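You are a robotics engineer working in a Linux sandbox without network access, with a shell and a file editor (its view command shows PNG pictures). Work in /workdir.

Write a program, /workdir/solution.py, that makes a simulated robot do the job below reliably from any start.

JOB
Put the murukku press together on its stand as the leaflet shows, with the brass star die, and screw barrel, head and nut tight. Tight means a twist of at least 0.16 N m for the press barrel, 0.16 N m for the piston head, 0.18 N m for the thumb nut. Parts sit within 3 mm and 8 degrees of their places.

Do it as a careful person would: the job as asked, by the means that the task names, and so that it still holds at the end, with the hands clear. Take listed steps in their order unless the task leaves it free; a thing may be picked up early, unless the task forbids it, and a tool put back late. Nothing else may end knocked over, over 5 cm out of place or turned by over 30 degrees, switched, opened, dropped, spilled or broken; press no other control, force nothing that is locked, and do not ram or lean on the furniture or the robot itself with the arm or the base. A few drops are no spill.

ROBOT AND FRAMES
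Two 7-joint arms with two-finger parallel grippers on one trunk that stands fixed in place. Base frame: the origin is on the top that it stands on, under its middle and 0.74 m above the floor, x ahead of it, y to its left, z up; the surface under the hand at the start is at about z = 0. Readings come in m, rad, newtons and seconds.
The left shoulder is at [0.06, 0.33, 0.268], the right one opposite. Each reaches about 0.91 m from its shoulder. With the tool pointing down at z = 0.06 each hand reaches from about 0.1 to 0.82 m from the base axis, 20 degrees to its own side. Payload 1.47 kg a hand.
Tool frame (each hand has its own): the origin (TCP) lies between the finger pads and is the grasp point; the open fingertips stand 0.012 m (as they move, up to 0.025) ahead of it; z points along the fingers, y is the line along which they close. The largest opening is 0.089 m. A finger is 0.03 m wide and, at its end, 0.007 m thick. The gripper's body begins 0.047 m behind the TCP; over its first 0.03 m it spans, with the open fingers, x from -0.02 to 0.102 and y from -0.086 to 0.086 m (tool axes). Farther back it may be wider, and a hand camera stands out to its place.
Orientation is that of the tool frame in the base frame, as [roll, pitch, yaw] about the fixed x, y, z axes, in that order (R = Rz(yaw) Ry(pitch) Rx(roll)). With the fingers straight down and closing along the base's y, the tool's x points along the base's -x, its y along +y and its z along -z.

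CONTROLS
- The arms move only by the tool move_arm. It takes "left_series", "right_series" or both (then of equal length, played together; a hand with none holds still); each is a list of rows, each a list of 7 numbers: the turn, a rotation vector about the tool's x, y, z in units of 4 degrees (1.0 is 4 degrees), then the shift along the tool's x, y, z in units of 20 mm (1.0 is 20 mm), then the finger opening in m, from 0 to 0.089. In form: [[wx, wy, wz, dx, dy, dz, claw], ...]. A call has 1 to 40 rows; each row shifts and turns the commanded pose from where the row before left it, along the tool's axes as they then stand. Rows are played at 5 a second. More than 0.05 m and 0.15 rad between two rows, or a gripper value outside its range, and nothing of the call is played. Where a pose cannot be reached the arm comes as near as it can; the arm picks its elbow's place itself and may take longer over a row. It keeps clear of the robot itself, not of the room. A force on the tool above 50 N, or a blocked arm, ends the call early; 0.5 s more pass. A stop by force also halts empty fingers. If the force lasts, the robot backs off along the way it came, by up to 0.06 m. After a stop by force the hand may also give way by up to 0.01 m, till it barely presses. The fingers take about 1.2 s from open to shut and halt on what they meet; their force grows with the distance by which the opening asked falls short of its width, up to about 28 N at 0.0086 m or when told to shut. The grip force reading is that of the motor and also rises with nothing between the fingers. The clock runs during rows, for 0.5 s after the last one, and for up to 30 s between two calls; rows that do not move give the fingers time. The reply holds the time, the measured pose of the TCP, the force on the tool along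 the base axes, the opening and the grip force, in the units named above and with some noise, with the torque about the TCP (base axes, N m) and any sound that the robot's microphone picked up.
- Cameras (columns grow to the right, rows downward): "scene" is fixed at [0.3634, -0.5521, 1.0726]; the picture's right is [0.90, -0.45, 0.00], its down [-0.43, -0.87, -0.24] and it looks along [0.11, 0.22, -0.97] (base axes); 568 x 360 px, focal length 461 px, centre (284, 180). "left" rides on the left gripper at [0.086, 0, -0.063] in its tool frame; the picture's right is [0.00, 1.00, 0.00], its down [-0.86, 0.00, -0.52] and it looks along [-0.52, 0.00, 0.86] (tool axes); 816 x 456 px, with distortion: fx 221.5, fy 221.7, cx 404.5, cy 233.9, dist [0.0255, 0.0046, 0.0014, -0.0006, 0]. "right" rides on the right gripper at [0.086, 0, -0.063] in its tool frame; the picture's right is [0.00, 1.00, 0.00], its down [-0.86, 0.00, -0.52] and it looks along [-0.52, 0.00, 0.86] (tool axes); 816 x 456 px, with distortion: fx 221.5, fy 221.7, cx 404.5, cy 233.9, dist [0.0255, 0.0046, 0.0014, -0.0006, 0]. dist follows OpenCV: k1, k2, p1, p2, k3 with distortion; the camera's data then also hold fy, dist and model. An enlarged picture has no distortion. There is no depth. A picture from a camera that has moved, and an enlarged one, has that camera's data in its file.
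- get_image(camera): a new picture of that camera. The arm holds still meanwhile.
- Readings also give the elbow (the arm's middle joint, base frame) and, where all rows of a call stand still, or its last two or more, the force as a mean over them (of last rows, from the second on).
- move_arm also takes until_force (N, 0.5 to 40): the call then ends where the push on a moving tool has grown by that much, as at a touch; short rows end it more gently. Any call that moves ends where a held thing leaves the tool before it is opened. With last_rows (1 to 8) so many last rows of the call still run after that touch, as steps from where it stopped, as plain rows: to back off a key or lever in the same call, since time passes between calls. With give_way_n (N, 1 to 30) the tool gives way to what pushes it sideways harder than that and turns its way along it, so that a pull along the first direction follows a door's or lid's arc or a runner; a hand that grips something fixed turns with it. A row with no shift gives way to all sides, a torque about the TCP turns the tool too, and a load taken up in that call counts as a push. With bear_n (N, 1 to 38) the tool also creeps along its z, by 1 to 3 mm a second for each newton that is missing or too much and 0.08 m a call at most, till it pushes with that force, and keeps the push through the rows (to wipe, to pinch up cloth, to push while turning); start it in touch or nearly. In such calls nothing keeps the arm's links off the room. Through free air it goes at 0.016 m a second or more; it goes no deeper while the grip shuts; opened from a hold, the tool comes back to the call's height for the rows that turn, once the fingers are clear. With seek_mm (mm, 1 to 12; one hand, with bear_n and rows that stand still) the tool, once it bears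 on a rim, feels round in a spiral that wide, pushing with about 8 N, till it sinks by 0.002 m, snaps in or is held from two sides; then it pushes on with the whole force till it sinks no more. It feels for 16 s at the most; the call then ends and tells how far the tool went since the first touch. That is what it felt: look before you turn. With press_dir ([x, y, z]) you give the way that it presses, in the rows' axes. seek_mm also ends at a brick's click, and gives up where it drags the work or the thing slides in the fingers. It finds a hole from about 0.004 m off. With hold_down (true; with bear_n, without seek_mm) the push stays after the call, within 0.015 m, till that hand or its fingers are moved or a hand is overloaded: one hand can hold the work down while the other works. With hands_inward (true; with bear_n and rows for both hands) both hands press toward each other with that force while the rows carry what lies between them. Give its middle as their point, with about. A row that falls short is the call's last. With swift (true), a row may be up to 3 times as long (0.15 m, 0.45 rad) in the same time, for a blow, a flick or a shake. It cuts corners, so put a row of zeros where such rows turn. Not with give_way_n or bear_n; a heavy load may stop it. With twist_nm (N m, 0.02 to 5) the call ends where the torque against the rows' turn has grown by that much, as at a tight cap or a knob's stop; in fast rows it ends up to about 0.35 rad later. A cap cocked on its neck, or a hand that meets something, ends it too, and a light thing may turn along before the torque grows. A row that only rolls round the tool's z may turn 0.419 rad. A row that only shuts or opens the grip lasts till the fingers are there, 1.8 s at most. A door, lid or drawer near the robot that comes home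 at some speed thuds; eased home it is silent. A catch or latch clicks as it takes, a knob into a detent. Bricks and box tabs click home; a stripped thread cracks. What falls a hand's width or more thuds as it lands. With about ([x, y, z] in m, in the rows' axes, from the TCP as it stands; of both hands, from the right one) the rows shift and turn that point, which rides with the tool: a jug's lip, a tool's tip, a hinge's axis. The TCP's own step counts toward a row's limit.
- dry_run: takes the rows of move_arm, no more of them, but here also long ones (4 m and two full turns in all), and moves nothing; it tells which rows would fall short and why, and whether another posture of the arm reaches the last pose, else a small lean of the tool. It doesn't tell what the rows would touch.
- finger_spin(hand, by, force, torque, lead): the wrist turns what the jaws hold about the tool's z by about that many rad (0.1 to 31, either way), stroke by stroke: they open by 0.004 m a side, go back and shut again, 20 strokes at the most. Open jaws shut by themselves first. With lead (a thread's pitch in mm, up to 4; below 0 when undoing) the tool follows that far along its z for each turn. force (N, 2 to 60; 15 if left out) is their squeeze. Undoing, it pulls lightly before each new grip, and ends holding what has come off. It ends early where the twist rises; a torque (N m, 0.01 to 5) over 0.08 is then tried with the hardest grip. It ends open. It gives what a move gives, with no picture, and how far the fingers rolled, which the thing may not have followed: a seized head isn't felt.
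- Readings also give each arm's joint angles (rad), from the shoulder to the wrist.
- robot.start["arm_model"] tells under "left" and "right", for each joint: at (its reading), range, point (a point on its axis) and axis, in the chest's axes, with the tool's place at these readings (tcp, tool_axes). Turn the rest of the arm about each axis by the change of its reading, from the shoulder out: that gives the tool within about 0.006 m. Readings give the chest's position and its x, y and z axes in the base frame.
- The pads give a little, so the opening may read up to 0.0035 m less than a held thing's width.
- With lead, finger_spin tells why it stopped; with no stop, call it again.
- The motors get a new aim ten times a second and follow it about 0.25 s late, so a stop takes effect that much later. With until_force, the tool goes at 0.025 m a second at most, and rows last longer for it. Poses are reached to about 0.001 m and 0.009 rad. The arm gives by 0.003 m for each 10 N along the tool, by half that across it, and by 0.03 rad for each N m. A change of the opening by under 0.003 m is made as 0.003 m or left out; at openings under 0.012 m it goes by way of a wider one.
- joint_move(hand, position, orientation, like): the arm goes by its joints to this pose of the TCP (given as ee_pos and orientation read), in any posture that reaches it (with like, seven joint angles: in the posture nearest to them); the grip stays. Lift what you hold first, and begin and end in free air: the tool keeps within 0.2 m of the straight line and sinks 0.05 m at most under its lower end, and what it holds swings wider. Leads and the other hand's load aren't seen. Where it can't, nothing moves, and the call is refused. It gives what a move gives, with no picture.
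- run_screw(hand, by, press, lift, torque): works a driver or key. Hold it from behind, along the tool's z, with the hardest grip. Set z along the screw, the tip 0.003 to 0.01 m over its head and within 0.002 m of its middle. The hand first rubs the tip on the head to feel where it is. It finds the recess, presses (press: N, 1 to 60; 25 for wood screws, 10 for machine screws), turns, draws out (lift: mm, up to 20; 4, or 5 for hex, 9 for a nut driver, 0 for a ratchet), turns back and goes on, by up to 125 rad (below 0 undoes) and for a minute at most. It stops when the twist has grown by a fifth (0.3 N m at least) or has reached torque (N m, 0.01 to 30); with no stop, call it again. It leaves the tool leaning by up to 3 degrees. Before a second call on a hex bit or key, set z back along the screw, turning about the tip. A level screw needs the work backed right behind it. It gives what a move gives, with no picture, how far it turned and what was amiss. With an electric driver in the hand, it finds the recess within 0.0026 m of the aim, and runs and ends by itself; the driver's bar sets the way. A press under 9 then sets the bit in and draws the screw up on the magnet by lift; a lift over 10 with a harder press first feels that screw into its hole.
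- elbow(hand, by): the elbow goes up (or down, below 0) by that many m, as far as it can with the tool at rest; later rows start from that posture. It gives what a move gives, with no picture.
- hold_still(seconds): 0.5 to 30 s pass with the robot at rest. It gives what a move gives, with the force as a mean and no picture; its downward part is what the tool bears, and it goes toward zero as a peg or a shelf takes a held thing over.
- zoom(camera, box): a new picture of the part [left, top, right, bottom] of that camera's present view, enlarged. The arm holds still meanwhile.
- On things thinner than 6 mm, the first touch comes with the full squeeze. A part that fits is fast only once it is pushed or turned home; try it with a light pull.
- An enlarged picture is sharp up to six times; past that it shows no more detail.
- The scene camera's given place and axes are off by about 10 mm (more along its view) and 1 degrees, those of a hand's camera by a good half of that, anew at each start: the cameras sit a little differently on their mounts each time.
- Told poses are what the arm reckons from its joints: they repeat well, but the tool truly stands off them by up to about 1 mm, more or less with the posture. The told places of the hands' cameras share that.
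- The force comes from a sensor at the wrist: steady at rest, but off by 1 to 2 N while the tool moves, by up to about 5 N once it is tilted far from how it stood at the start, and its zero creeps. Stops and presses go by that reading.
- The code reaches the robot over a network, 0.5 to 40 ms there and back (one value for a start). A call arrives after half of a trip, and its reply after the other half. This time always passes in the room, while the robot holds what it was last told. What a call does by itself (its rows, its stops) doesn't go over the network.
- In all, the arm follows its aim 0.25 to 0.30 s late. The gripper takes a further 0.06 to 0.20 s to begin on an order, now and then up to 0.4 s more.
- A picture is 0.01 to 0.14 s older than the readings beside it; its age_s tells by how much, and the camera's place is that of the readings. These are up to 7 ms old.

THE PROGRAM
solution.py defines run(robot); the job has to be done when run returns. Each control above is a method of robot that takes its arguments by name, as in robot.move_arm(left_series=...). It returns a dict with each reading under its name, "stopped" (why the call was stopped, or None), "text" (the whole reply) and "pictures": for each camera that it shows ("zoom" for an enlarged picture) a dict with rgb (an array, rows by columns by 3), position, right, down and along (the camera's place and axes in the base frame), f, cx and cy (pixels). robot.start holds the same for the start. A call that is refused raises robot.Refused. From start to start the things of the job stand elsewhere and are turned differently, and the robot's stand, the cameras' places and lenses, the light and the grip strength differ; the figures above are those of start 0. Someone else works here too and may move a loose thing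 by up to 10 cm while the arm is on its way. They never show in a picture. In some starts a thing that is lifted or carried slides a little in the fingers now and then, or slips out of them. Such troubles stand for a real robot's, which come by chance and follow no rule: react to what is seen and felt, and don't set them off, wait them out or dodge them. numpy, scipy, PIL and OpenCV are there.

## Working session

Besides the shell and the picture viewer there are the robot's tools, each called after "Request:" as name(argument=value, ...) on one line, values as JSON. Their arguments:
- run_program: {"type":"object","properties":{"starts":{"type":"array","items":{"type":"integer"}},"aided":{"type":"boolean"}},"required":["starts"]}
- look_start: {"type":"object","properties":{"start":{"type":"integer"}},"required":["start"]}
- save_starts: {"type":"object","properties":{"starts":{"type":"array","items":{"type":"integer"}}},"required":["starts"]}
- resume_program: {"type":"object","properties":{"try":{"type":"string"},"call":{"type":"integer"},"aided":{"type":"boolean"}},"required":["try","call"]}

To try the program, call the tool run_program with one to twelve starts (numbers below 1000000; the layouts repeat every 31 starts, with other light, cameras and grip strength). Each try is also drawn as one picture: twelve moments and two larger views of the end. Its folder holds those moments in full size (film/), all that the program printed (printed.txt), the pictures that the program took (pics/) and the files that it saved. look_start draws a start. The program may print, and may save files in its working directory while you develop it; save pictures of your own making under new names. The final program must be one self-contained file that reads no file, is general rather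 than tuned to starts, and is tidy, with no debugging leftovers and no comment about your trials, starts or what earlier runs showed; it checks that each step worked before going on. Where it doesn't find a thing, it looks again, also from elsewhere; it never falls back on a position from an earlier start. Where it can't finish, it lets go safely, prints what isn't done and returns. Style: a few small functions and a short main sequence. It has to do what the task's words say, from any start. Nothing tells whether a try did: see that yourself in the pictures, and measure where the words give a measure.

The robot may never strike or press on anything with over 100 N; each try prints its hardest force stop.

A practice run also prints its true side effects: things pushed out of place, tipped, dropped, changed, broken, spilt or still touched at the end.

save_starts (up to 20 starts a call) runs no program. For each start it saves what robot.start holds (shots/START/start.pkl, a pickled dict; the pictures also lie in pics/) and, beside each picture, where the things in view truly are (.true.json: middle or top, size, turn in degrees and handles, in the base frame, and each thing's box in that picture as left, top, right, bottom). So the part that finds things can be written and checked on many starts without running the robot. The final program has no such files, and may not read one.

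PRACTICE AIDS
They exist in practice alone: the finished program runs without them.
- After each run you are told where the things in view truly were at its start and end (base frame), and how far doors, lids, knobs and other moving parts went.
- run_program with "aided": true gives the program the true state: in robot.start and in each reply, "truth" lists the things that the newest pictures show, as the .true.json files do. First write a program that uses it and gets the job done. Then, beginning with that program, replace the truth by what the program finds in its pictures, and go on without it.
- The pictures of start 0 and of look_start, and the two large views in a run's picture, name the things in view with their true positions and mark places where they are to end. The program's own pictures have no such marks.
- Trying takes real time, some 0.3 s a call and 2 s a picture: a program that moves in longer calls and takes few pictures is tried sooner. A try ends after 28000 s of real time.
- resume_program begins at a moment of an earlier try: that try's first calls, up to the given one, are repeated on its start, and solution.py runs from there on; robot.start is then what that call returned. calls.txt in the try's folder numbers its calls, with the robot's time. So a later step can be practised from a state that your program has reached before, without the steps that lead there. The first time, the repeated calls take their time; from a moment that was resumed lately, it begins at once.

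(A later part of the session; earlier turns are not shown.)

```bash
cd /workdir; ls dev dev/src runs; wc -l dev/src/*.py; cat dev/src/a_geom.py dev/src/b_parts.py dev/src/c_view.py
```

```text
dev:
a.png
b.png
base0.py
build.py
ed.py
kin0.py
lg.sh
m0.png
m1.png
m2.png
m3.png
mock.py
mont.py
sm.sh
spy.py
src
src_v1
t1.py
t10.py
t11.py
t12.py
t13.py
t14.py
t15.py
t16.py
t2.py
t3.py
t4.py
t5.py
t6.py
t7.py
t8.py
t9.py
tab.py
tab.txt
tab2.py
util.py
x0.py
x1.py
x2.py
x3.py
x4.py
x5.py

dev/src:
a_geom.py
b_parts.py
c_view.py
d_fit.py
e_arm.py
f_world.py
g_find.py
h_look.py
i_grasp.py
j_build.py
k_main.py

runs:
002_start1
004_start1
005_start18
006_start18
007_start18
008_start18
010_start40
011_start28
012_start28
013_start28
014_start28
015_start28
016_start28
017_start28
018_start28
019_start28
020_start28
021_start28
022_start28
023_start0
023_start1
023_start13
024_start1
025_start11
025_start16
025_start18
025_start20
025_start22
025_start24
025_start25
025_start26
025_start29
025_start3
025_start6
025_start8
026_start1
026_start2
026_start28
026_start3
027_start2
027_start28
027_start3
  128 dev/src/a_geom.py
   70 dev/src/b_parts.py
   94 dev/src/c_view.py
  137 dev/src/d_fit.py
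  217 dev/src/e_arm.py
  163 dev/src/f_world.py
  145 dev/src/g_find.py
  222 dev/src/h_look.py
  203 dev/src/i_grasp.py
  315 dev/src/j_build.py
   53 dev/src/k_main.py
 1747 total
"""Puts the murukku press together: ring, star die, barrel, piston head, crank, washer, thumb nut."""
import heapq
import itertools
import math

import cv2
import numpy as np
from scipy import ndimage
from scipy.spatial import ConvexHull, cKDTree
from scipy.spatial.transform import Rotation

MM = 0.001
X, Y, Z = np.eye(3)
DOWN = np.diag([-1.0, 1.0, -1.0])


class Trouble(Exception):
    """A step did not work out."""


class NoRoom(Trouble):
    """A hand cannot get to where it is needed."""


# ---------------------------------------------------------------- geometry

def unit(v):
    return np.asarray(v, float) / np.linalg.norm(v)


def turn(vector):
    return cv2.Rodrigues(np.asarray(vector, float))[0]


def turn_vector(matrix):
    return Rotation.from_matrix(matrix).as_rotvec()


def swing(a, b):
    """The shortest turn that takes the direction a to b."""
    axis = np.cross(a, b)
    if np.linalg.norm(axis) < 1e-9:
        return np.eye(3) if np.dot(a, b) > 0 else turn(math.pi * unit(np.cross(a, [0.6, 0.48, 0.64])))
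    return turn(unit(axis) * math.atan2(np.linalg.norm(axis), np.dot(a, b)))


def level(angle):
    return np.array([math.cos(angle), math.sin(angle), 0.0])


def bearing(v):
    return math.atan2(v[1], v[0])


def wrap(angle, period=2 * math.pi):
    return (angle + period / 2) % period - period / 2


def pose(place=(0, 0, 0), axes=np.eye(3)):
    result = np.eye(4)
    result[:3, :3], result[:3, 3] = axes, place
    return result


def inverse(frame):
    return pose(-frame[:3, :3].T @ frame[:3, 3], frame[:3, :3].T)


def apply(frame, points):
    return np.asarray(points) @ frame[:3, :3].T + frame[:3, 3]


def shifted(frame, shift):
    return pose(frame[:3, 3] + shift, frame[:3, :3])


def from_above(place, yaw):
    """A tool pose with the fingers straight down; at yaw 0 they close along y."""
    return pose(place, turn(yaw * Z) @ DOWN)


def tilt_of(frame):
    return math.degrees(math.acos(np.clip(frame[2, 2], -1, 1)))


def gap(a, b):
    return float(np.linalg.norm(a[:3, 3] - b[:3, 3]))


def box(x, y, z):
    return np.array(list(itertools.product(x, y, z)), float)


def lathe(*profile, x=0.0):
    """The corners of a convex body of revolution; the profile is (radius, height) in mm."""
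    angles = np.linspace(0, 2 * math.pi, 48, endpoint=False)
    return MM * np.vstack([np.c_[x + r * np.cos(angles), r * np.sin(angles), np.full(48, z)] for r, z in profile])


def in_polygon(points, polygon):
    """How far points lie inside a convex polygon whose corners run counter-clockwise."""
    edges = np.roll(polygon, -1, 0) - polygon
    inward = np.c_[-edges[:, 1], edges[:, 0]] / (np.linalg.norm(edges, axis=1)[:, None] + 1e-12)
    return (points @ inward.T - (polygon * inward).sum(1)).min(1)


def hull_order(points):
    return cv2.convexHull(points.astype(np.float32), returnPoints=False)[:, 0]


def ramp(value, low, high):
    return np.clip((value - low) / (high - low), 0, 1)


def skin(corners, spacing):
    """Points scattered over the surface of a convex body."""
    faces = corners[ConvexHull(corners).simplices]
    areas = np.linalg.norm(np.cross(faces[:, 1] - faces[:, 0], faces[:, 2] - faces[:, 0]), axis=1) / 2
    chance, count = np.random.default_rng(0), int(areas.sum() / spacing ** 2)
    chosen = faces[chance.choice(len(faces), count, p=areas / areas.sum())]
    return np.vstack([corners, (chance.dirichlet(np.ones(3), count)[..., None] * chosen).sum(1)])


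def box_distance(points, boxes):
    """The least distance from any of the points to any of the boxes; below 0 inside."""
    beyond = np.maximum(boxes[:, 0] - points[:, None], points[:, None] - boxes[:, 1])
    distances = np.linalg.norm(np.maximum(beyond, 0), axis=2) + np.minimum(beyond.max(2), 0)
    return distances.min(initial=1.0)


# ---------------------------------------------------------------- the things

class Thing:
    """Convex pieces, each with its colour, round an upright z axis that starts at the foot.

    A waist is a round stretch to take it by: its x, its z, its width, and how far the fingertips go past it, in mm.
    The rests are the angles about x, in degrees, at which it can lie. A two-way thing is the same upside down.
    """

    def __init__(self, name, pieces, waists=(), rests=(0,), hole=(), two_way=False, spacing=3.5 * MM):
        self.name, self.pieces, self.waists, self.rests = name, pieces, MM * np.array(waists), rests
        self.hole, self.two_way = hole, two_way
        self.colours = [colour for colour in ("brass", "wood") if colour in dict(pieces)] or [pieces[0][0]]
        self.corners = np.vstack([points for _, points in pieces])
        self.skin = np.vstack([skin(points, spacing) for _, points in pieces])
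        self.middle = (self.corners.min(0) + self.corners.max(0)) / 2
        self.radius = np.linalg.norm(self.corners - self.middle, axis=1).max()
        self.height = self.corners[:, 2].max()
        self.thin = self.height < 5 * MM
        self.pose, self.missed_at = None, []

    @property
    def centre(self):
        return apply(self.pose, self.middle)

    @property
    def top(self):
        return apply(self.pose, self.corners)[:, 2].max()

    def like_poses(self):
        flip = pose(self.height * Z, turn(math.pi * X))
        return [self.pose, self.pose @ flip] if self.two_way else [self.pose]

    def lose(self):
        self.missed_at.append(self.centre)
        self.pose = None


def make_things():
    disc = lathe((24.5, 0), (24.5, 2.4))
    lever = MM * np.vstack([box([0], (-7, 7), (0.5, 4.2)), box([66], (-8.5, 8.5), (0.5, 4.2))])
    things = [
        Thing("stand", [("wood", lathe((58, 16), (58, 19.6), (57.3, 21.3), (55.6, 22))),
                        ("shade", lathe((58, 0), (58, 16)))]),
        Thing("barrel", [("brass", lathe((24.5, 0), (24.5, 95)))], [(0, 78, 50, 9)], (0, 90), two_way=True),
        Thing("ring", [("brass", lathe((29, 0), (29, 16)))], [(0, 11, 58, 4)], (0, 90, 180),
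              [lathe((18, 0)), lathe((18, 3)), lathe((25.5, 16))]),
        Thing("head", [("brass", lathe((20, 0), (21.8, 2), (21.8, 6))), ("brass", lathe((8, 6), (8, 13))),
                       ("steel", lathe((6, 13), (6, 102))), ("brass", lathe((29, 71.5), (29, 87))),
                       ("brass", lathe((10, 87), (9, 97))), ("steel", lathe((8, 102), (8, 107))),
                       ("steel", MM * box((-4, 4), (-4, 4), (107, 118))), ("steel", lathe((3, 118), (3, 131)))],
              [(0, 79.5, 58, 8)], (0, 84, 120)),
        Thing("star die", [("brass", disc)], [(0, 1.2, 49, 4.7)], two_way=True),
        Thing("crank", [("brass", lathe((10.5, 0), (10.5, 12))), ("brass", lever),
                        ("wood", lathe((8, 4.2), (10, 30), (9.5, 40), (7, 46), x=63))],
              [(0, 7.5, 21, 5), (63, 31, 20, 9)], (0, 35, -35, 90, -90)),
        Thing("nut", [("brass", lathe((8, 0), (8, 4.5))), ("brass", lathe((14, 4.5), (14, 14)))],
              [(0, 9.5, 28, 5)], (0, 50, 90, 180)),
        Thing("copper die", [("wood", disc)]),
        Thing("steel die", [("steel", disc)]),
        Thing("washer", [("steel", lathe((11, 0), (11, 3)))], [(0, 1.5, 22, 4.5)], two_way=True),
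    ]
    return {thing.name: thing for thing in things}


LEVELS = (0.0, 0.012, 0.021)
BOARDS = [MM * box((-half, half), (-100, 100), (0, 12)) for half in (125, 110)]
LEAFLET = MM * np.vstack([box((-210, 210), (-97, 97), [0]), box((-210, 210), (43, 97), [265])])

# ---------------------------------------------------------------- pictures

def logs(rgb):
    return np.log(cv2.GaussianBlur(rgb.astype(np.float32), (0, 0), 0.8) + 6)


class Eye:
    """What is learnt about a camera: its mounting error, and the tint that the bluish table has in it."""

    def __init__(self, picture):
        self.error, self.calibrated = np.eye(4), False
        pixels = logs(picture["rgb"]).reshape(-1, 3)
        lit = pixels[pixels[:, 1] > np.percentile(pixels[:, 1], 70) - 0.5]
        warmth = lit[:, 0] - lit[:, 2]
        self.tint = np.median((lit - lit[:, 1:2])[warmth < np.percentile(warmth, 30)], 0)


class View:
    """An undistorted picture with its camera, sorted by colours."""

    def __init__(self, picture, eye, hiding=()):
        axes = Rotation.from_matrix(np.c_[picture["right"], picture["down"], picture["along"]]).as_matrix()
        self.told, self.eye = pose(picture["position"], axes), eye
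        self.f, self.middle = picture["f"], np.array([picture["cx"], picture["cy"]]) - 0.5
        rgb = np.ascontiguousarray(picture["rgb"])
        self.seen = np.ones(rgb.shape[:2], np.uint8)
        if "dist" in picture:
            lens = np.array([[self.f, 0, self.middle[0]], [0, picture["fy"], self.middle[1]], [0, 0, 1]])
            plain = np.array([[self.f, 0, self.middle[0]], [0, self.f, self.middle[1]], [0, 0, 1]])
            rgb, white = (cv2.undistort(image, lens, np.array(picture["dist"]), None, plain)
                          for image in (rgb, 255 * self.seen))
            self.seen = (white == 255).astype(np.uint8)
        self.rgb, self.maps = rgb, {}
        self.seen[[0, -1]] = self.seen[:, [0, -1]] = 0
        for corners in hiding:
            self.paint(self.seen, corners, 0)

    @property
    def camera(self):
        return self.told @ self.eye.error

    def project(self, points):
        local = apply(inverse(self.camera), points)
        depth = np.maximum(local[..., 2], 0.004)
        return self.middle + self.f * local[..., :2] / depth[..., None], depth

    def paint(self, image, corners, value):
        pixels = np.clip(self.project(corners)[0], -2e4, 2e4)
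        cv2.fillConvexPoly(image, np.int32(np.round(pixels[hull_order(pixels)])), value)

    def likeness(self, name):
        """For each pixel how much it looks like that stuff, from 0 to 1; steel is grey on a plain ground."""
        plain = logs(self.rgb)
        r, g, b = np.moveaxis(plain - self.eye.tint, -1, 0)
        light = g - np.percentile(g, 70)
        if name == "brass":
            glare = ramp(np.exp(plain[..., :2].min(-1)), 238, 254)
            return np.maximum(ramp(g - b, 0.2, 0.5) * ramp(2 * g - r - b, 0.02, 0.22), glare)
        if name == "wood":
            return ramp(r - g, 0.18, 0.43) * ramp(r + b - 2 * g, -0.25, -0.05)
        if name == "table":
            return ramp(b - r, -0.2, -0.08) * ramp(light, -0.9, -0.5)
        if name == "paper":
            return ramp(r - b, 0.08, 0.2) * ramp(b - r, -0.6, -0.45) * ramp(light, -0.7, -0.3)
        if name == "board":
            return ramp(-light, 0.3, 0.7) * ramp(b - r, -0.5, -0.3)
        across = 0.12 * self.f * max(0.3, -self.camera[2, 2]) / self.camera[2, 3]
        small = cv2.medianBlur(self.rgb[::4, ::4].copy(), int(np.clip(across // 8 * 2 + 1, 5, 199)))
        rise = plain - logs(cv2.resize(small, self.rgb.shape[1::-1]))
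        stands_out = np.maximum(rise[..., 1], 0) + 3 * np.maximum(rise[..., 0] - rise[..., 2], 0)
        return ramp(stands_out, 0.15, 0.65) * ramp(b - r, -0.65, -0.45)

    def colour(self, name):
        """The likeness, with NaN where the view is blocked and along the picture's border."""
        if name not in self.maps:
            self.maps[name] = np.where(self.seen, self.likeness(name), np.nan).astype(np.float32)
        return self.maps[name]

    def sample(self, name, pixels):
        return ndimage.map_coordinates(self.colour(name), np.moveaxis(pixels[..., ::-1], -1, 0), order=1, cval=np.nan)

    def covers(self, point):
        pixel, depth = self.project(point)
        return depth > 0.03 and (0 < pixel).all() and (pixel < self.seen.shape[::-1]).all()

    def shows(self, name, points):
        """The likeness at the nearest pixel to each point."""
        local = points.astype(np.float32) @ np.float32(self.camera[:3, :3]) - np.float32(self.camera[:3, 3] @ self.camera[:3, :3])
        scale = self.f / np.maximum(local[..., 2], 1e-4)
        image = self.colour(name)
        u, v = (np.clip(local[..., axis] * scale + np.float32(self.middle[axis] + 0.5), 0, size - 1).astype(np.intp)
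                for axis, size in enumerate(image.shape[::-1]))
        return image[v, u]
```

```bash
cd /workdir; cat dev/src/d_fit.py dev/src/e_arm.py
```

```text
# ---------------------------------------------------------------- fitting outlines to pictures

def trace(view, corners, spacing):
    """Points along the outline of a convex piece: in space, in the picture, their outward normals, the polygon."""
    pixels, depth = view.project(corners)
    order = hull_order(pixels)
    polygon, ahead = pixels[order], np.roll(order, -1)
    edges = pixels[ahead] - polygon
    lengths = np.linalg.norm(edges, axis=1) + 1e-9
    ends = np.cumsum(lengths)
    count = int(np.clip(ends[-1] * depth.mean() / view.f / spacing, 12, 150))
    along = (np.arange(count) + 0.5) * ends[-1] / count
    edge = np.searchsorted(ends, along)
    share = (1 - (ends[edge] - along) / lengths[edge])[:, None]
    points = corners[order[edge]] * (1 - share) + corners[ahead[edge]] * share
    normals = np.c_[edges[edge, 1], -edges[edge, 0]] / lengths[edge, None]
    return points, view.project(points)[0], normals, polygon


def outline(view, thing, frame, others=()):
    """The visible outline of a thing, piece by piece: colour, points, pixels, normals."""
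    traced = [(colour, *trace(view, apply(frame, corners), 1.5 * MM)) for colour, corners in thing.pieces]
    margin = 1.0 * MM * view.f / view.project(frame[:3, 3])[1]
    covers = [polygon for *_, polygon in traced] + list(others)
    result = []
    for index, (colour, points, pixels, normals, _) in enumerate(traced):
        if colour in thing.colours:
            free = np.ones(len(points), bool)
            for other, polygon in enumerate(covers):
                if other != index:
                    free &= in_polygon(pixels, polygon) < -margin
            result.append((colour, points[free], pixels[free], normals[free]))
    rims = [trace(view, apply(frame, corners), 1.5 * MM) for corners in thing.hole]
    for points, pixels, normals, own in rims:
        free = np.ones(len(points), bool)
        for *_, polygon in rims:
            free &= (polygon is own) | (in_polygon(pixels, polygon) > 0)
        for polygon in others:
            free &= in_polygon(pixels, polygon) < -margin
        result.append((thing.pieces[0][0], points[free], pixels[free], -normals[free]))
    return [piece for piece in result if len(piece[1])]


def find_edges(view, colour, pixels, normals, reach):
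    """Where along each normal the colour ends, in pixels, and how clearly; NaN where that is hidden."""
    step = max(0.6, reach / 8)
    offsets = step * np.arange(-11, 12)
    profile = view.sample(colour, pixels[:, None] + offsets[:, None] * normals[:, None])
    hidden = np.isnan(profile[:, 8:15]).any(1)
    drop = np.nan_to_num(profile[:, :-1] - profile[:, 1:])
    where = (offsets[1:] + offsets[:-1]) / 2
    window = np.ones(5)
    strength = ndimage.convolve1d(drop, window, mode="constant")
    best = np.argmax(strength * np.exp(-0.5 * (where / (8 * step)) ** 2), 1)
    near = np.maximum(drop, 0) * (np.abs(np.arange(len(where)) - best[:, None]) <= 3)
    found = (near * where).sum(1) / (near.sum(1) + 1e-6)
    return found, np.where(hidden, np.nan, np.clip(strength[np.arange(len(best)), best], 0, 1))


def edge_terms(view, thing, frame, others, reach):
    """Misses of the outline in m, their clearness, and their slopes for the thing's and the camera's motion."""
    camera, terms = view.camera, []
    for colour, points, pixels, normals in outline(view, thing, frame, others):
        local = apply(inverse(camera), points)
        scale = np.maximum(local[:, 2], 0.004) / view.f
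        miss, clear = find_edges(view, colour, pixels, normals, reach / scale.mean())
        slope = np.c_[normals, -(normals * (pixels - view.middle) / view.f).sum(1)]
        world = slope @ camera[:3, :3].T
        terms.append(np.c_[miss * scale, clear, scale, world, np.cross(points - frame[:3, 3], world),
                           -slope, -np.cross(local, slope)])
    terms = np.vstack(terms) if terms else np.zeros((0, 15))
    return terms[~np.isnan(terms[:, 1])]


def silhouettes(view, things):
    polygons = []
    for thing in things:
        for _, corners in thing.pieces:
            pixels = view.project(apply(thing.pose, corners))[0]
            polygons.append(pixels[hull_order(pixels)])
    return polygons


def nudge(frame, step):
    return pose(frame[:3, 3] + step[:3], turn(step[3:]) @ frame[:3, :3])


LOOSE = np.array([0.02, 0.02, 0.02, 0.5, 0.5, 0.5])
RESTING = np.array([0.02, 0.02, 1e-6, 1e-5, 1e-5, 0.5])
GRIPPED = np.array([0.01, 3e-4, 0.01, 0.01, 0.3, 0.01])
COARSE_TO_FINE = MM * np.array([10, 8, 5, 3, 2, 1.5, 1.5])


def solve_step(terms, slopes, reach, prior, moved):
    """A robust least-squares step that shrinks the misses, held back by the prior's spreads."""
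    miss, clear, pixel = terms[:, 0], terms[:, 1], terms[:, 2]
    spread, step = np.maximum(reach / 3, pixel), np.zeros(len(prior))
    for _ in range(3):
        weight = clear ** 2 / (spread ** 2 + (miss - slopes @ step) ** 2) / 10
        step = np.linalg.solve(slopes.T * weight @ slopes + np.diag(prior ** -2.0),
                               slopes.T @ (weight * miss) - moved / prior ** 2)
    return step, float(np.mean((clear > 0.35) & (np.abs(miss - slopes @ step) < 1.0 * MM + pixel)))


def change(start, frame):
    return np.r_[frame[:3, 3] - start[:3, 3], turn_vector(frame[:3, :3] @ start[:3, :3].T)]


def fit(thing, start, views, freedom=LOOSE, reaches=COARSE_TO_FINE, others=(), axes=np.eye(3)):
    """The pose near start at which the thing's outline matches the pictures, and the share of it that does.

    The freedom tells how far it may shift along the axes and turn about them.
    """
    frame, match, basis = start, 0.0, np.kron(np.eye(2), axes)
    covers = [silhouettes(view, others) for view in views]
    for reach in reaches:
        terms = np.vstack([edge_terms(view, thing, frame, cover, reach) for view, cover in zip(views, covers)]
                          + [np.zeros((0, 15))])
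        if len(terms) < 12:
            return frame, 0.0
        step, match = solve_step(terms, terms[:, 3:9] @ basis, reach, freedom, change(start, frame) @ basis)
        frame = nudge(frame, basis @ step)
    return frame, match


def fit_mounting(eye, stand, views, others):
    """Learns a camera's mounting error, and the stand's place, from pictures of the stand from many sides."""
    start, match = stand.pose, 0.0
    prior = np.r_[RESTING, [0.008] * 3, [0.015] * 3]
    for reach in np.r_[0.02, 0.02, COARSE_TO_FINE]:
        terms = np.vstack([edge_terms(view, stand, stand.pose, silhouettes(view, others), reach) for view in views])
        moved = np.r_[change(start, stand.pose), change(np.eye(4), eye.error)]
        step, match = solve_step(terms, terms[:, 3:], reach, prior, moved)
        stand.pose = nudge(stand.pose, step[:6])
        eye.error = eye.error @ pose(step[6:9], turn(step[9:]))
    return match


# ---------------------------------------------------------------- the arms

OPEN, SHUT = 0.089, 0.0
JOINT_MARGINS = np.array([0.3, 0.3, 0.3, 0.1, 0.3, 0.3, 0.3])


def finger_tip(width):
    """How far the fingertips stand ahead of the TCP at this opening."""
    return math.sqrt(0.055 ** 2 - (width / 2 - 0.009) ** 2) - 0.0298


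def gripper_boxes(width):
    """The gripper at this opening as boxes in the tool frame: lowest and highest corners."""
    half, tip = width / 2, finger_tip(width)
    finger = [((-0.015, half, tip - 0.015), (0.015, half + 0.0075, tip)),
              ((-0.016, half, tip - 0.040), (0.016, half + 0.014, tip - 0.015)),
              ((-0.016, half, tip - 0.062), (0.016, half + 0.036, tip - 0.036))]
    mirrored = [((low[0], -high[1], low[2]), (high[0], -low[1], high[2])) for low, high in finger]
    body = [((-0.020, -half - 0.042, -0.095), (0.020, half + 0.042, -0.047)),
            ((-0.030, -0.058, -0.100), (0.030, 0.058, -0.060)),
            ((-0.042, -0.062, -0.170), (0.042, 0.062, -0.090)),
            ((0.068, -0.018, -0.100), (0.110, 0.018, -0.047)),
            ((0.035, -0.012, -0.135), (0.080, 0.012, -0.070)),
            ((-0.058, -0.022, -0.180), (-0.030, 0.022, -0.068)),
            ((-0.046, -0.046, -0.310), (0.046, 0.046, -0.170))]
    return np.array(finger + mirrored + body)


def gripper_corners(width):
    return [box(*limits.T) for limits in gripper_boxes(width)]


class Chain:
    """The joints of one arm. Its methods take many postures or poses at once."""

    def __init__(self, model, chest):
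        self.zero, self.limits = np.array(model["at"]), np.array(model["range"])
        self.pivots = apply(chest, model["point"])
        self.axes = np.array([chest[:3, :3] @ unit(axis) for axis in model["axis"]])
        self.tool = chest @ pose(model["tcp"], Rotation.from_matrix(np.transpose(model["tool_axes"])).as_matrix())
        self.shoulder = self.pivots[0]

    def forward(self, joints):
        """The tool's poses, and the places and axes of the joints."""
        frames, pivots, axes = np.tile(np.eye(4), (len(joints), 1, 1)), [], []
        for pivot, axis, angles in zip(self.pivots, self.axes, (joints - self.zero).T):
            pivots.append(frames[:, :3, :3] @ pivot + frames[:, :3, 3])
            axes.append(frames[:, :3, :3] @ axis)
            step = np.tile(np.eye(4), (len(joints), 1, 1))
            step[:, :3, :3] = Rotation.from_rotvec(angles[:, None] * axis).as_matrix()
            step[:, :3, 3] = pivot - step[:, :3, :3] @ pivot
            frames = frames @ step
        return frames @ self.tool, np.stack(pivots, 1), np.stack(axes, 1)

    def solve(self, goals):
        """The postures with the elbow up that reach these poses, and how far each keeps from the arm's limits."""
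        joints = np.tile([0.0, 0.3, 0.0, 1.3, 0.0, 1.0, 0.0], (len(goals), 1))
        wrists = goals[:, :3, 3] - 0.27 * goals[:, :3, 2] - self.shoulder
        ahead = bearing(self.forward(joints[:1])[0][0, :3, 3] - self.shoulder)
        joints[:, 0] = np.sign(self.axes[0, 2]) * wrap(np.arctan2(wrists[:, 1], wrists[:, 0]) - ahead)
        frames, _, axes = self.forward(joints)
        twist = Rotation.from_matrix(goals[:, :3, :3] @ frames[:, :3, :3].transpose(0, 2, 1)).as_quat()
        joints[:, 6] = wrap(2 * np.arctan2((twist[:, :3] * axes[:, 6]).sum(1), twist[:, 3]))
        for _ in range(25):
            frames, pivots, axes = self.forward(joints)
            turns = Rotation.from_matrix(goals[:, :3, :3] @ frames[:, :3, :3].transpose(0, 2, 1)).as_rotvec()
            miss = np.c_[goals[:, :3, 3] - frames[:, :3, 3], 0.2 * turns]
            slopes = np.concatenate([np.cross(axes, frames[:, None, :3, 3] - pivots), 0.2 * axes], 2)
            weighted = slopes * np.array([1, 1, 0.2, 1, 0.5, 1, 1])[:, None]
            damped = slopes.transpose(0, 2, 1) @ weighted + 2e-4 * np.eye(6)
            step = (weighted @ np.linalg.solve(damped, miss[..., None]))[..., 0]
            joints += step / np.maximum(1, np.abs(step).max(1) / 0.4)[:, None]
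        joints[:, 6] = wrap(joints[:, 6])
        room = (np.minimum(joints - self.limits[:, 0], self.limits[:, 1] - joints) - JOINT_MARGINS).min(1)
        room = np.minimum(room, 20 * (0.635 - np.linalg.norm(pivots[:, 5] - self.shoulder, axis=1)))
        return joints, np.where(np.linalg.norm(miss, axis=1) < 1 * MM, room, -1.0)

    def bodies(self, goals):
        """For each tool pose, points along the upper arm, the forearm and the wrist, and the room left to the joints."""
        goals = np.array(goals)
        joints, room = self.solve(goals)
        pivots, hands = self.forward(joints)[1], goals[:, :3, 3] - 0.05 * goals[:, :3, 2]
        links = ((pivots[:, 1], pivots[:, 3]), (pivots[:, 3], pivots[:, 5]), (hands - 0.25 * goals[:, :3, 2], hands))
        return np.concatenate([np.linspace(*ends, 6, axis=1) for ends in links], 1), room


class Arm:
    """One arm with its gripper and camera. It tracks the commanded pose (aim), to which the rows add.

    Its posts are where it may wait while the other arm works; its load is the thing that it carries.
    """

    def __init__(self, robot, side):
        self.robot, self.side, self.lens = robot, side, robot.start["pictures"][side]
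        chest = pose(robot.start["chest position"], np.transpose(robot.start["chest axes"]))
        self.chain = Chain(robot.start["arm_model"][side], chest)
        self.read(robot.start)
        self.aim, self.claw, self.eye = self.pose, OPEN, Eye(self.lens)
        self.mount = inverse(self.pose) @ View(self.lens, self.eye).told
        self.load = self.grasp = None
        self.outward = bearing(self.pose[:3, 3] - self.chain.shoulder)
        self.posts, self.steadying = [], False

    def drawn_in(self, angle):
        """A pose high up and near the shoulder, this far round from where the hand stood at first."""
        place = self.chain.shoulder * (1, 1, 0) + 0.25 * level(self.outward + angle) + 0.55 * Z
        return from_above(place, self.outward + angle + math.pi)

    @property
    def waiting(self):
        return any(gap(self.pose, post) < 0.02 for post in self.posts)

    def read(self, reply):
        reading = {key[len(self.side) + 1:]: value for key, value in reply.items() if key.startswith(self.side)}
        self.pose = pose(reading["ee_pos"], Rotation.from_euler("xyz", reading["orientation"]).as_matrix())
        self.joints, self.width = np.array(reading["joint angles"]), reading["gripper_width"]
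        return reply

    def rows(self, goals, stride=0.04, angle=0.13):
        rows, frame = [], self.aim
        for goal in goals:
            shift, spin = goal[:3, 3] - frame[:3, 3], turn_vector(frame[:3, :3].T @ goal[:3, :3])
            count = max(1, math.ceil(max(np.linalg.norm(shift) / stride, np.linalg.norm(spin) / angle)))
            for index in range(count):
                axes = frame[:3, :3] @ turn(spin * index / count)
                row = [*np.degrees(spin / count) / 4, *axes.T @ shift / count / 0.02, self.claw]
                rows.append([float(number) for number in row])
            frame = goal
        return rows

    def play(self, rows, **options):
        return self.read(self.robot.move_arm(**{self.side + "_series": rows}, **options))

    def off(self, frame):
        """How far the tool is from a pose, counting a radian as 0.1 m."""
        miss = change(self.pose, frame)
        return np.linalg.norm(miss[:3]) + 0.1 * np.linalg.norm(miss[3:])

    def move(self, *goals, stride=0.04, **options):
        """Goes through the poses; tells why it was stopped, if it was."""
        rows = self.rows(goals, stride)
        for first in range(0, len(rows), 40):
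            stopped = self.play(rows[first:first + 40], **options)["stopped"]
            if stopped:
                self.aim = self.pose
                return stopped
        self.aim = goals[-1]
        return None

    def go(self, *goals, stride=0.04):
        """Goes through free air, and makes sure that it has arrived."""
        for _ in range(3):
            stopped = self.move(*goals, stride=stride)
            if stopped:
                raise Trouble(f"the {self.side} arm was stopped: {stopped}")
            miss = self.off(goals[-1])
            if miss < 2 * MM:
                return
            self.aim, goals = self.pose, goals[-1:]
            if miss > 0.04:
                break
        if miss > 4 * MM:
            raise Trouble(f"the {self.side} arm fell short")

    def can_go(self, goals):
        rows = self.rows(goals, stride=0.3, angle=1.0)
        return "would fall short" not in self.robot.dry_run(**{self.side + "_series": rows})["text"]

    def roll(self, angle, step=0.41, wait=0, **options):
        """Turns about the tool's z, clockwise as seen from behind; tells whether a twist has stopped it."""
        count = math.ceil(abs(angle) / step)
        still = [0.0] * 6 + [self.claw]
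        turning = [0.0, 0.0, math.degrees(angle / max(count, 1)) / 4, 0.0, 0.0, 0.0, self.claw]
        stopped = self.play(([still] * wait + [turning] * count)[:40], **options)["stopped"]
        self.aim = self.pose if options or stopped else self.aim @ pose(axes=turn(angle * Z))
        if stopped and "torque" not in stopped:
            raise Trouble(f"the {self.side} hand was stopped: {stopped}")
        return bool(stopped)

    def grip(self, claw):
        self.claw = float(np.clip(claw, SHUT, OPEN))
        self.play(self.rows([self.aim]))

    def shut_on(self, width):
        """Shuts the fingers; tells whether they hold something of this width."""
        self.grip(SHUT)
        return self.holds(width)

    def holds(self, width):
        return -4.5 * MM < self.width - width < 2 * MM

    def feel(self, goal, force=4.0, stride=MM):
        """Creeps toward a pose; tells whether it has touched something."""
        stopped = self.move(goal, stride=stride, until_force=force)
        if stopped and "left the tool" in stopped:
            raise Trouble(f"the {self.side} hand has lost its load")
        return bool(stopped)

    def own_parts(self):
        return [apply(self.pose, 1.03 * corners) for corners in gripper_corners(self.width)[:7]]

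    def look(self):
        return View(self.robot.get_image(camera=self.side)["pictures"][self.side], self.eye, self.own_parts())

    def zoom(self, place, radius):
        """An enlarged view of the ball of this radius round a place."""
        height, width = self.lens["rgb"].shape[:2]
        local = apply(inverse(self.pose @ self.mount @ self.eye.error), place)
        middle = np.array([self.lens["cx"], self.lens["cy"]]) + self.lens["f"] * local[:2] / local[2]
        half = np.clip(self.lens["f"] * radius * np.linalg.norm(local) / local[2] ** 2, height / 12, height / 2)
        half = half * np.array([width / height, 1])
        middle = np.clip(middle, half, (width, height) - half)
        corners = [int(number) for number in (*(middle - half), *(middle + half))]
        picture = self.robot.zoom(camera=self.side, box=corners)["pictures"]["zoom"]
        return View(picture, self.eye, self.own_parts())
```

```bash
cd /workdir; cat dev/src/f_world.py dev/src/g_find.py
```

```text
# ---------------------------------------------------------------- the room and the ways through it

FAR = 0.04
MAST = [lathe((52, 0), (52, 90)), MM * box((-140, 85), (-28, 28), (80, 125)),
        MM * np.vstack([box((-25, 25), (-22, 22), [120]), box((-250, -200), (-22, 22), [900])])]


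class World:
    """All that is known of the workplace."""

    def __init__(self, robot):
        self.things = make_things()
        self.arms = [Arm(robot, side) for side in ("left", "right")]
        columns = [lathe((66, 0), (66, 300)) + arm.chain.shoulder * (1, 1, 0) for arm in self.arms]
        self.robot_skin = np.vstack([skin(corners, 0.012) for corners in MAST + columns])
        self.leaflet = Thing("leaflet", [("paper", LEAFLET)], spacing=0.012)
        self.boards = [Thing("board", [("board", corners)], spacing=4 * MM) for corners in BOARDS]
        self.walls, self.bare = np.zeros((0, 4)), np.zeros((0, 3))
        self.stack, self.gauged_by = [self.things["stand"]], None

    @property
    def axis(self):
        """Where the axis of the press meets the table."""
        return self.stack[-1].pose[:3, 3] * (1, 1, 0)

    def place_leaflet(self, frame):
        """The leaflet stands at the back wall; the bench is taken to end a little beyond the robot's work."""
        self.leaflet.pose = frame
        shoulders = apply(inverse(frame), [arm.chain.shoulder for arm in self.arms])[:, 0]
        limits = [(-Y, 0.1), (-X, max(0.72, shoulders.max() + 0.15)), (X, max(0.72, 0.25 - shoulders.min()))]
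        self.walls = np.array([[*inward, distance] for inward, distance in limits]) @ inverse(frame)
        for arm in self.arms:
            arm.posts = [arm.drawn_in(0)]
            for way in (0.45, -0.45):
                posts = (arm.drawn_in(way * count) for count in range(1, 4))
                arm.posts += itertools.takewhile(lambda post: self.has_room(arm, post), posts)

    def has_room(self, arm, post):
        bodies, room = arm.chain.bodies([post])
        hand = self.clearance([post], gripper_boxes(OPEN), self.robot_skin)
        return room[0] > 0 and self.inside_walls(bodies[0, 3:]).min() > 0.08 and hand >= FAR

    def other(self, arm):
        return self.arms[arm is self.arms[0]]

    def located(self, but=()):
        return [thing for thing in self.things.values() if thing.pose is not None and thing not in but]

    def obstacles(self, but=()):
        things = [apply(thing.pose, thing.skin)
                  for thing in self.located(but) + self.boards + [self.leaflet] if thing.pose is not None]
        hands = [apply(arm.pose, skin(corners, 0.008))
                 for arm in self.arms if arm.steadying for corners in gripper_corners(arm.width)]
        return np.vstack([self.robot_skin] + things + hands)

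    def inside_walls(self, points):
        return (points @ self.walls[:, :3].T + self.walls[:, 3]).min(-1, initial=1.0)

    def on_bench(self, places):
        """Those of the places that are not behind a wall, under the leaflet or in the robot."""
        outline = apply(self.leaflet.pose, LEAFLET)[:, :2]
        axes = cKDTree([(0, 0)] + [arm.chain.shoulder[:2] for arm in self.arms])
        return places[(self.inside_walls(places) > 0) & (axes.query(places[:, :2])[0] > 0.075)
                      & (in_polygon(places[:, :2], outline[hull_order(outline)]) < 0)]

    def clearance(self, frames, boxes, points, corners=None):
        """The least distance of the boxes, carried through these poses, to the points, the table and the walls."""
        if corners is None:
            corners = np.vstack([box(*limits.T) for limits in boxes])
        low, high, least = boxes[:, 0].min(0) - FAR, boxes[:, 1].max(0) + FAR, FAR
        for frame in frames:
            local, placed = apply(inverse(frame), points), apply(frame, corners)
            near = local[((local > low) & (local < high)).all(1)]
            least = min(least, box_distance(near, boxes), placed[:, 2].min(), self.inside_walls(placed).min() - 0.02)
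        return least

    def distances(self, arm, bodies):
        """How far each of these bodies of an arm keeps from the other arm at each place where that may wait."""
        other = self.other(arm)
        waiting = other.chain.bodies([other.pose] if other.steadying else other.posts)[0]
        return np.array([cKDTree(body).query(bodies)[0].min(1) for body in waiting])

    def reaches(self, arm, frames, ease=0.0):
        """For each tool pose, whether the arm gets there at ease, clear of walls, leaflet and the other arm."""
        bodies, room = arm.chain.bodies(frames)
        limbs = bodies[:, 3:12]
        clear = self.distances(arm, bodies).max(0) > (0.1 if self.other(arm).steadying else 0.14)
        clear &= self.inside_walls(limbs).min(1) > 0.08
        clear &= cKDTree(apply(self.leaflet.pose, self.leaflet.skin)).query(limbs)[0].min(1) > 0.08
        return clear & (room > ease)


def between(start, goal, stride=0.02):
    step = change(start, goal)
    count = max(1, math.ceil(max(np.linalg.norm(step[:3]) / stride, np.linalg.norm(step[3:]) / (6 * stride))))
    return [nudge(start, step * (index + 1) / count) for index in range(count)]


def routes(arm, goal):
    """Ways to the goal, the lowest first: up, across with the wrist turning the way that its joint allows, down."""
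    start, end = arm.aim, arm.chain.solve(goal[None])[0][0]
    count = 2 + int(max(np.abs(end - arm.joints).max() / 0.35, gap(start, goal) / 0.08))
    arc = arm.chain.forward(np.linspace(arm.joints, end, count))[0]
    line = np.linspace(start[:3, 3], goal[:3, 3], count)
    for height in (0.0, 0.1, 0.14, 0.18, 0.22, 0.27, 0.32, 0.38, 0.44):
        if height == 0 or height > line[:, 2].min():
            for bend in (0.0, 1.0, -1.0):
                places = line + bend * (arc[:, :3, 3] - line) * (1, 1, 0)
                places[:, 2] = np.maximum(places[:, 2], height)
                axes = [start[:3, :3], *arc[1:-1, :3, :3], goal[:3, :3]]
                yield [pose(*stop) for stop in zip(places, axes)] + [goal]


def route_is_free(world, arm, route, margin=0.015):
    frames = [frame for pair in zip([arm.aim] + route, route) for frame in between(*pair)]
    points = world.obstacles(but=[arm.load])
    bodies = [(np.eye(4), gripper_boxes(max(arm.width, arm.claw)), None)]
    if arm.load:
        bounds = np.array([(corners.min(0), corners.max(0)) for _, corners in arm.load.pieces])
        bodies.append((arm.grasp.hold, bounds, arm.load.corners))
    for offset, boxes, corners in bodies:
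        at_ends = world.clearance([arm.aim @ offset, route[-1] @ offset], boxes, points, corners)
        for frame in frames[::-1]:
            near_end = min(gap(frame, arm.aim), gap(frame, route[-1])) < 2 * margin
            needed = min(margin, at_ends - 2 * MM) if near_end else margin
            if world.clearance([frame @ offset], boxes, points, corners) < needed:
                return False
    return True


def go_by_free_route(world, arm, goal, onward=()):
    """Goes to a pose if there is a free way there, and on from there through the onward poses."""
    free = (route for route in routes(arm, goal) if route_is_free(world, arm, route))
    for route in itertools.islice(free, 7):
        if arm.can_go(route + list(onward)):
            arm.go(*route, stride=0.03 if arm.load else 0.045)
            return True
    return False


def make_way(world, arm, goal):
    """Sends the other arm to the post that leaves an arm the most room on its way."""
    other = world.other(arm)
    if not other.steadying:
        bodies = arm.chain.bodies(between(arm.aim, goal, 0.1))[0]
        room = np.minimum(world.distances(arm, bodies).min(1), 0.24)
        away = np.array([gap(other.pose, post) for post in other.posts])
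        for index in np.argsort(0.04 * (away > 0.02) + 0.02 * away - room):
            if away[index] < 0.02 or go_by_free_route(world, other, other.posts[index]):
                break


def try_travel(world, arm, goal, onward=()):
    make_way(world, arm, goal)
    return go_by_free_route(world, arm, goal, onward)


def travel(world, arm, goal):
    """Moves the hand, with what it holds, to a pose in free air."""
    if not try_travel(world, arm, goal):
        raise Trouble(f"no free way for the {arm.side} arm")


# ---------------------------------------------------------------- finding things in pictures

def spread(places, turns):
    """Every one of the turns at every one of the places."""
    frames = np.tile(np.eye(4), (len(places), len(turns), 1, 1))
    frames[..., :3, :3], frames[..., :3, 3] = turns, np.asarray(places)[:, None]
    return frames.reshape(-1, 4, 4)


def headings(step, end=360):
    return [turn(math.radians(angle) * Z) for angle in range(0, end, step)]


def grid(middle, half, step):
    line = np.arange(-half, half, step)
    return np.dstack([*np.meshgrid(line + middle[0], line + middle[1]), np.zeros((len(line),) * 2)]).reshape(-1, 3)


def agreement(views, marks, frames):
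    """For each pose, how well the pictures show the marks, each a colour, a weight and some points."""
    if len(frames) > 4000:
        return np.concatenate([agreement(views, marks, half) for half in np.array_split(frames, 2)])
    total = np.zeros(len(frames))
    for colour, weight, points in marks:
        placed = points @ frames[:, :3, :3].transpose(0, 2, 1) + frames[:, None, :3, 3]
        shown = np.array([view.shows(colour, placed) for view in views])
        counts = np.isfinite(shown).sum(0)
        total += weight * (np.nansum(shown, 0) / np.maximum(counts, 1) * np.minimum(1, counts / 2)).mean(1)
    return total


def best_place(views, marks, frames, step, angle):
    """The level pose, searched from those given, at which the pictures show the marks best, and how well."""
    scores = agreement(views, marks, frames)
    for scale in 0.6 ** np.arange(1, 7):
        turns = [turn(math.radians(sign * scale * angle) * Z) for sign in (-1, 0, 1)]
        nudges = spread(scale * step * box((-1, 0, 1), (-1, 0, 1), [0]), turns)
        frames = (frames[np.argsort(-scores)[:12], None] @ nudges).reshape(-1, 4, 4)
        scores = agreement(views, marks, frames)
    return frames[scores.argmax()], scores.max()


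def circle(radius, x=0.0, y=0.0, count=8):
    return np.array([(x, y, 0) + radius * level(2 * math.pi * index / count) for index in range(count)])


def leaflet_marks():
    """The leaflet's brown drawings, the paper round them and along its rim, and the table before it."""
    face = pose(-0.0965 * Y, turn(math.radians(62) * X))
    drawings = [(-148, 212, 22, 44), (-102, 25, 17, 30), (94, 41, 26, 41)]
    brown = np.vstack([circle(inner, x, y) for x, y, inner, _ in drawings])
    paper = np.vstack([circle(outer, x, y, 2) for x, y, _, outer in drawings]
                      + [box(range(-200, 201, 50), [7], [0]), box((-204, 204), (40, 90, 140), [0])])
    table = np.vstack([box(range(-200, 201, 50), [-106], [0]), box((-222, 222), [-90], [0])])
    return [("wood", 0.4, apply(face, MM * brown)), ("paper", 0.3, apply(face, MM * paper)), ("table", 0.3, MM * table)]


def find_leaflet(views):
    frames = spread(grid((0, 0), 1.0, 0.025), headings(8))
    distance = np.linalg.norm(frames[:, :3, 3], axis=1)
    facing = (frames[:, :3, 1] * frames[:, :3, 3]).sum(1) > 0.4 * distance
    ahead = (frames[:, 0, 3] > 0) & (distance > 0.3) & (distance < 1.0)
    return best_place(views, leaflet_marks(), frames[facing & ahead], 0.025, 8)


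def stand_marks():
    on_top, around = circle(0.048, count=24) + 0.022 * Z, circle(0.074, count=24) + 0.011 * Z
    return [("wood", 1.0, on_top), ("wood", -1.0, around)]


def rim(half, beyond, height):
    """Points that run round a rectangle, this far outside it."""
    (x, y), along = half + beyond, np.linspace(-0.9, 0.9, 7)
    return np.vstack([box(x * along, (-y, y), [height]), box((-x, x), y * along, [height])])


def find_board(board, views, middle, others):
    """The pose of a board near a place, and how well the pictures show it there."""
    inside, outside = rim(board.corners.max(0)[:2], -0.008, board.height), rim(board.corners.max(0)[:2], 0.012, 0)
    marks = [("board", 0.5, inside), ("table", -0.5, inside), ("table", 0.5, outside), ("board", -0.5, outside)]
    frame, score = best_place(views, marks, spread(grid(middle, 0.2, 0.016), headings(6, 180)), 0.016, 6)
    return fit(board, frame, views, RESTING, others=others)[0], score


def resting(thing, angle):
    """The pose of a thing that lies at this angle with its middle above the origin."""
    axes = turn(math.radians(angle) * X)
    return pose(-((thing.corners - thing.middle) @ axes[2]).min() * Z, axes) @ pose(-thing.middle)


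def marks_of(thing, frame):
    """Points that show the colours of a thing in this pose, seen from above, and points round it that do not."""
    pieces = [(colour, apply(frame, corners)) for colour, corners in thing.pieces if colour in thing.colours]
    points = np.random.default_rng(0).uniform(-1, 1, (4000, 2)) * (thing.radius + 0.012)
    depths = np.array([in_polygon(points, corners[hull_order(corners[:, :2]), :2]) for _, corners in pieces])
    if thing.hole and abs(frame[2, 2]) > 0.9:
        depths = np.minimum(depths, np.linalg.norm(points, axis=1) - thing.hole[0][:, 0].max())
    nearest, depth = depths.argmax(0), depths.max(0)
    points = np.c_[points, np.array([corners[:, 2].mean() for _, corners in pieces])[nearest]]
    colours = np.array([colour for colour, _ in pieces])[nearest]
    inside, outside = np.flatnonzero(depth > 2 * MM)[:30], np.flatnonzero(np.abs(depth + 0.008) < 0.003)[:30]
    return [(thing.colours[0], -1.0, points[outside])] + [
        (colour, np.mean(colours[inside] == colour), points[inside][colours[inside] == colour])
        for colour in set(colours[inside])]


def proposals(thing, views, places, others):
    """Poses, at some of the places, at which the pictures show something like the thing."""
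    patch = [(thing.colours[0], 1.0, np.zeros((1, 3)))]
    coloured = np.max([agreement(views, patch, spread(places + z * Z, [np.eye(3)])) for z in (0.003, 0.022)], 0) > 0.45
    taken = [apply(other.pose, other.skin)[:, :2] for other in others]
    free = cKDTree(np.vstack(taken + [[(9, 9)]])).query(places[:, :2])[0] > 4 * MM
    near = cKDTree(np.vstack([places[coloured & free], 9 * Z])).query(places)[0] < 0.7 * thing.radius
    places, found = np.vstack([places[near & free] + z * Z for z in LEVELS]), []
    for angle in thing.rests if len(places) else ():
        frame = resting(thing, angle)
        is_round = angle % 180 == 0 and thing.name != "crank"
        frames = spread(places, headings(360 if is_round else 20))
        scores = agreement(views, marks_of(thing, frame), frames)
        for _ in range(3):
            best = frames[scores.argmax()]
            found.append((scores.max(), best @ frame))
            alike = (np.linalg.norm(frames[:, :2, 3] - best[:2, 3], axis=1) < thing.radius / 2)
            scores[alike & (frames[:, :3, 0] @ best[:3, 0] > 0)] = -1
    least = max([0.25] + [0.6 * score for score, _ in found])
    return [frame for score, frame in found if score >= least]


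def settle(thing, start, views, others):
    """The pose near start that matches the pictures, put level where the thing stands flat, and its match."""
    place = apply(start, thing.middle)
    views = sorted((view for view in views if view.covers(place)), key=lambda view: np.linalg.norm(view.camera[:3, 3] - place))[:4]
    others = [other for other in others if np.linalg.norm(other.centre - place) < other.radius + thing.radius + 0.06]
    frame, match = fit(thing, start, views, others=others)
    upright = swing(frame[:3, 2], np.sign(frame[2, 2]) * Z) @ frame[:3, :3]
    flat = pose(apply(frame, thing.middle), upright) @ pose(-thing.middle)
    low = apply(flat, thing.corners)[:, 2].min()
    drop = min((height - low for height in LEVELS), key=abs)
    if abs(frame[2, 2]) > (0.85 if thing.thin else 0.95) and (abs(drop) < 5 * MM or len(views) == 1):
        flat, flat_match = fit(thing, shifted(flat, drop * Z), views, RESTING, COARSE_TO_FINE[2:], others)
        if flat_match > match - (0.25 if thing.thin else 0.12) or abs(frame[2, 2]) > 0.995:
            return flat, max(match, flat_match)
    return frame, match
```

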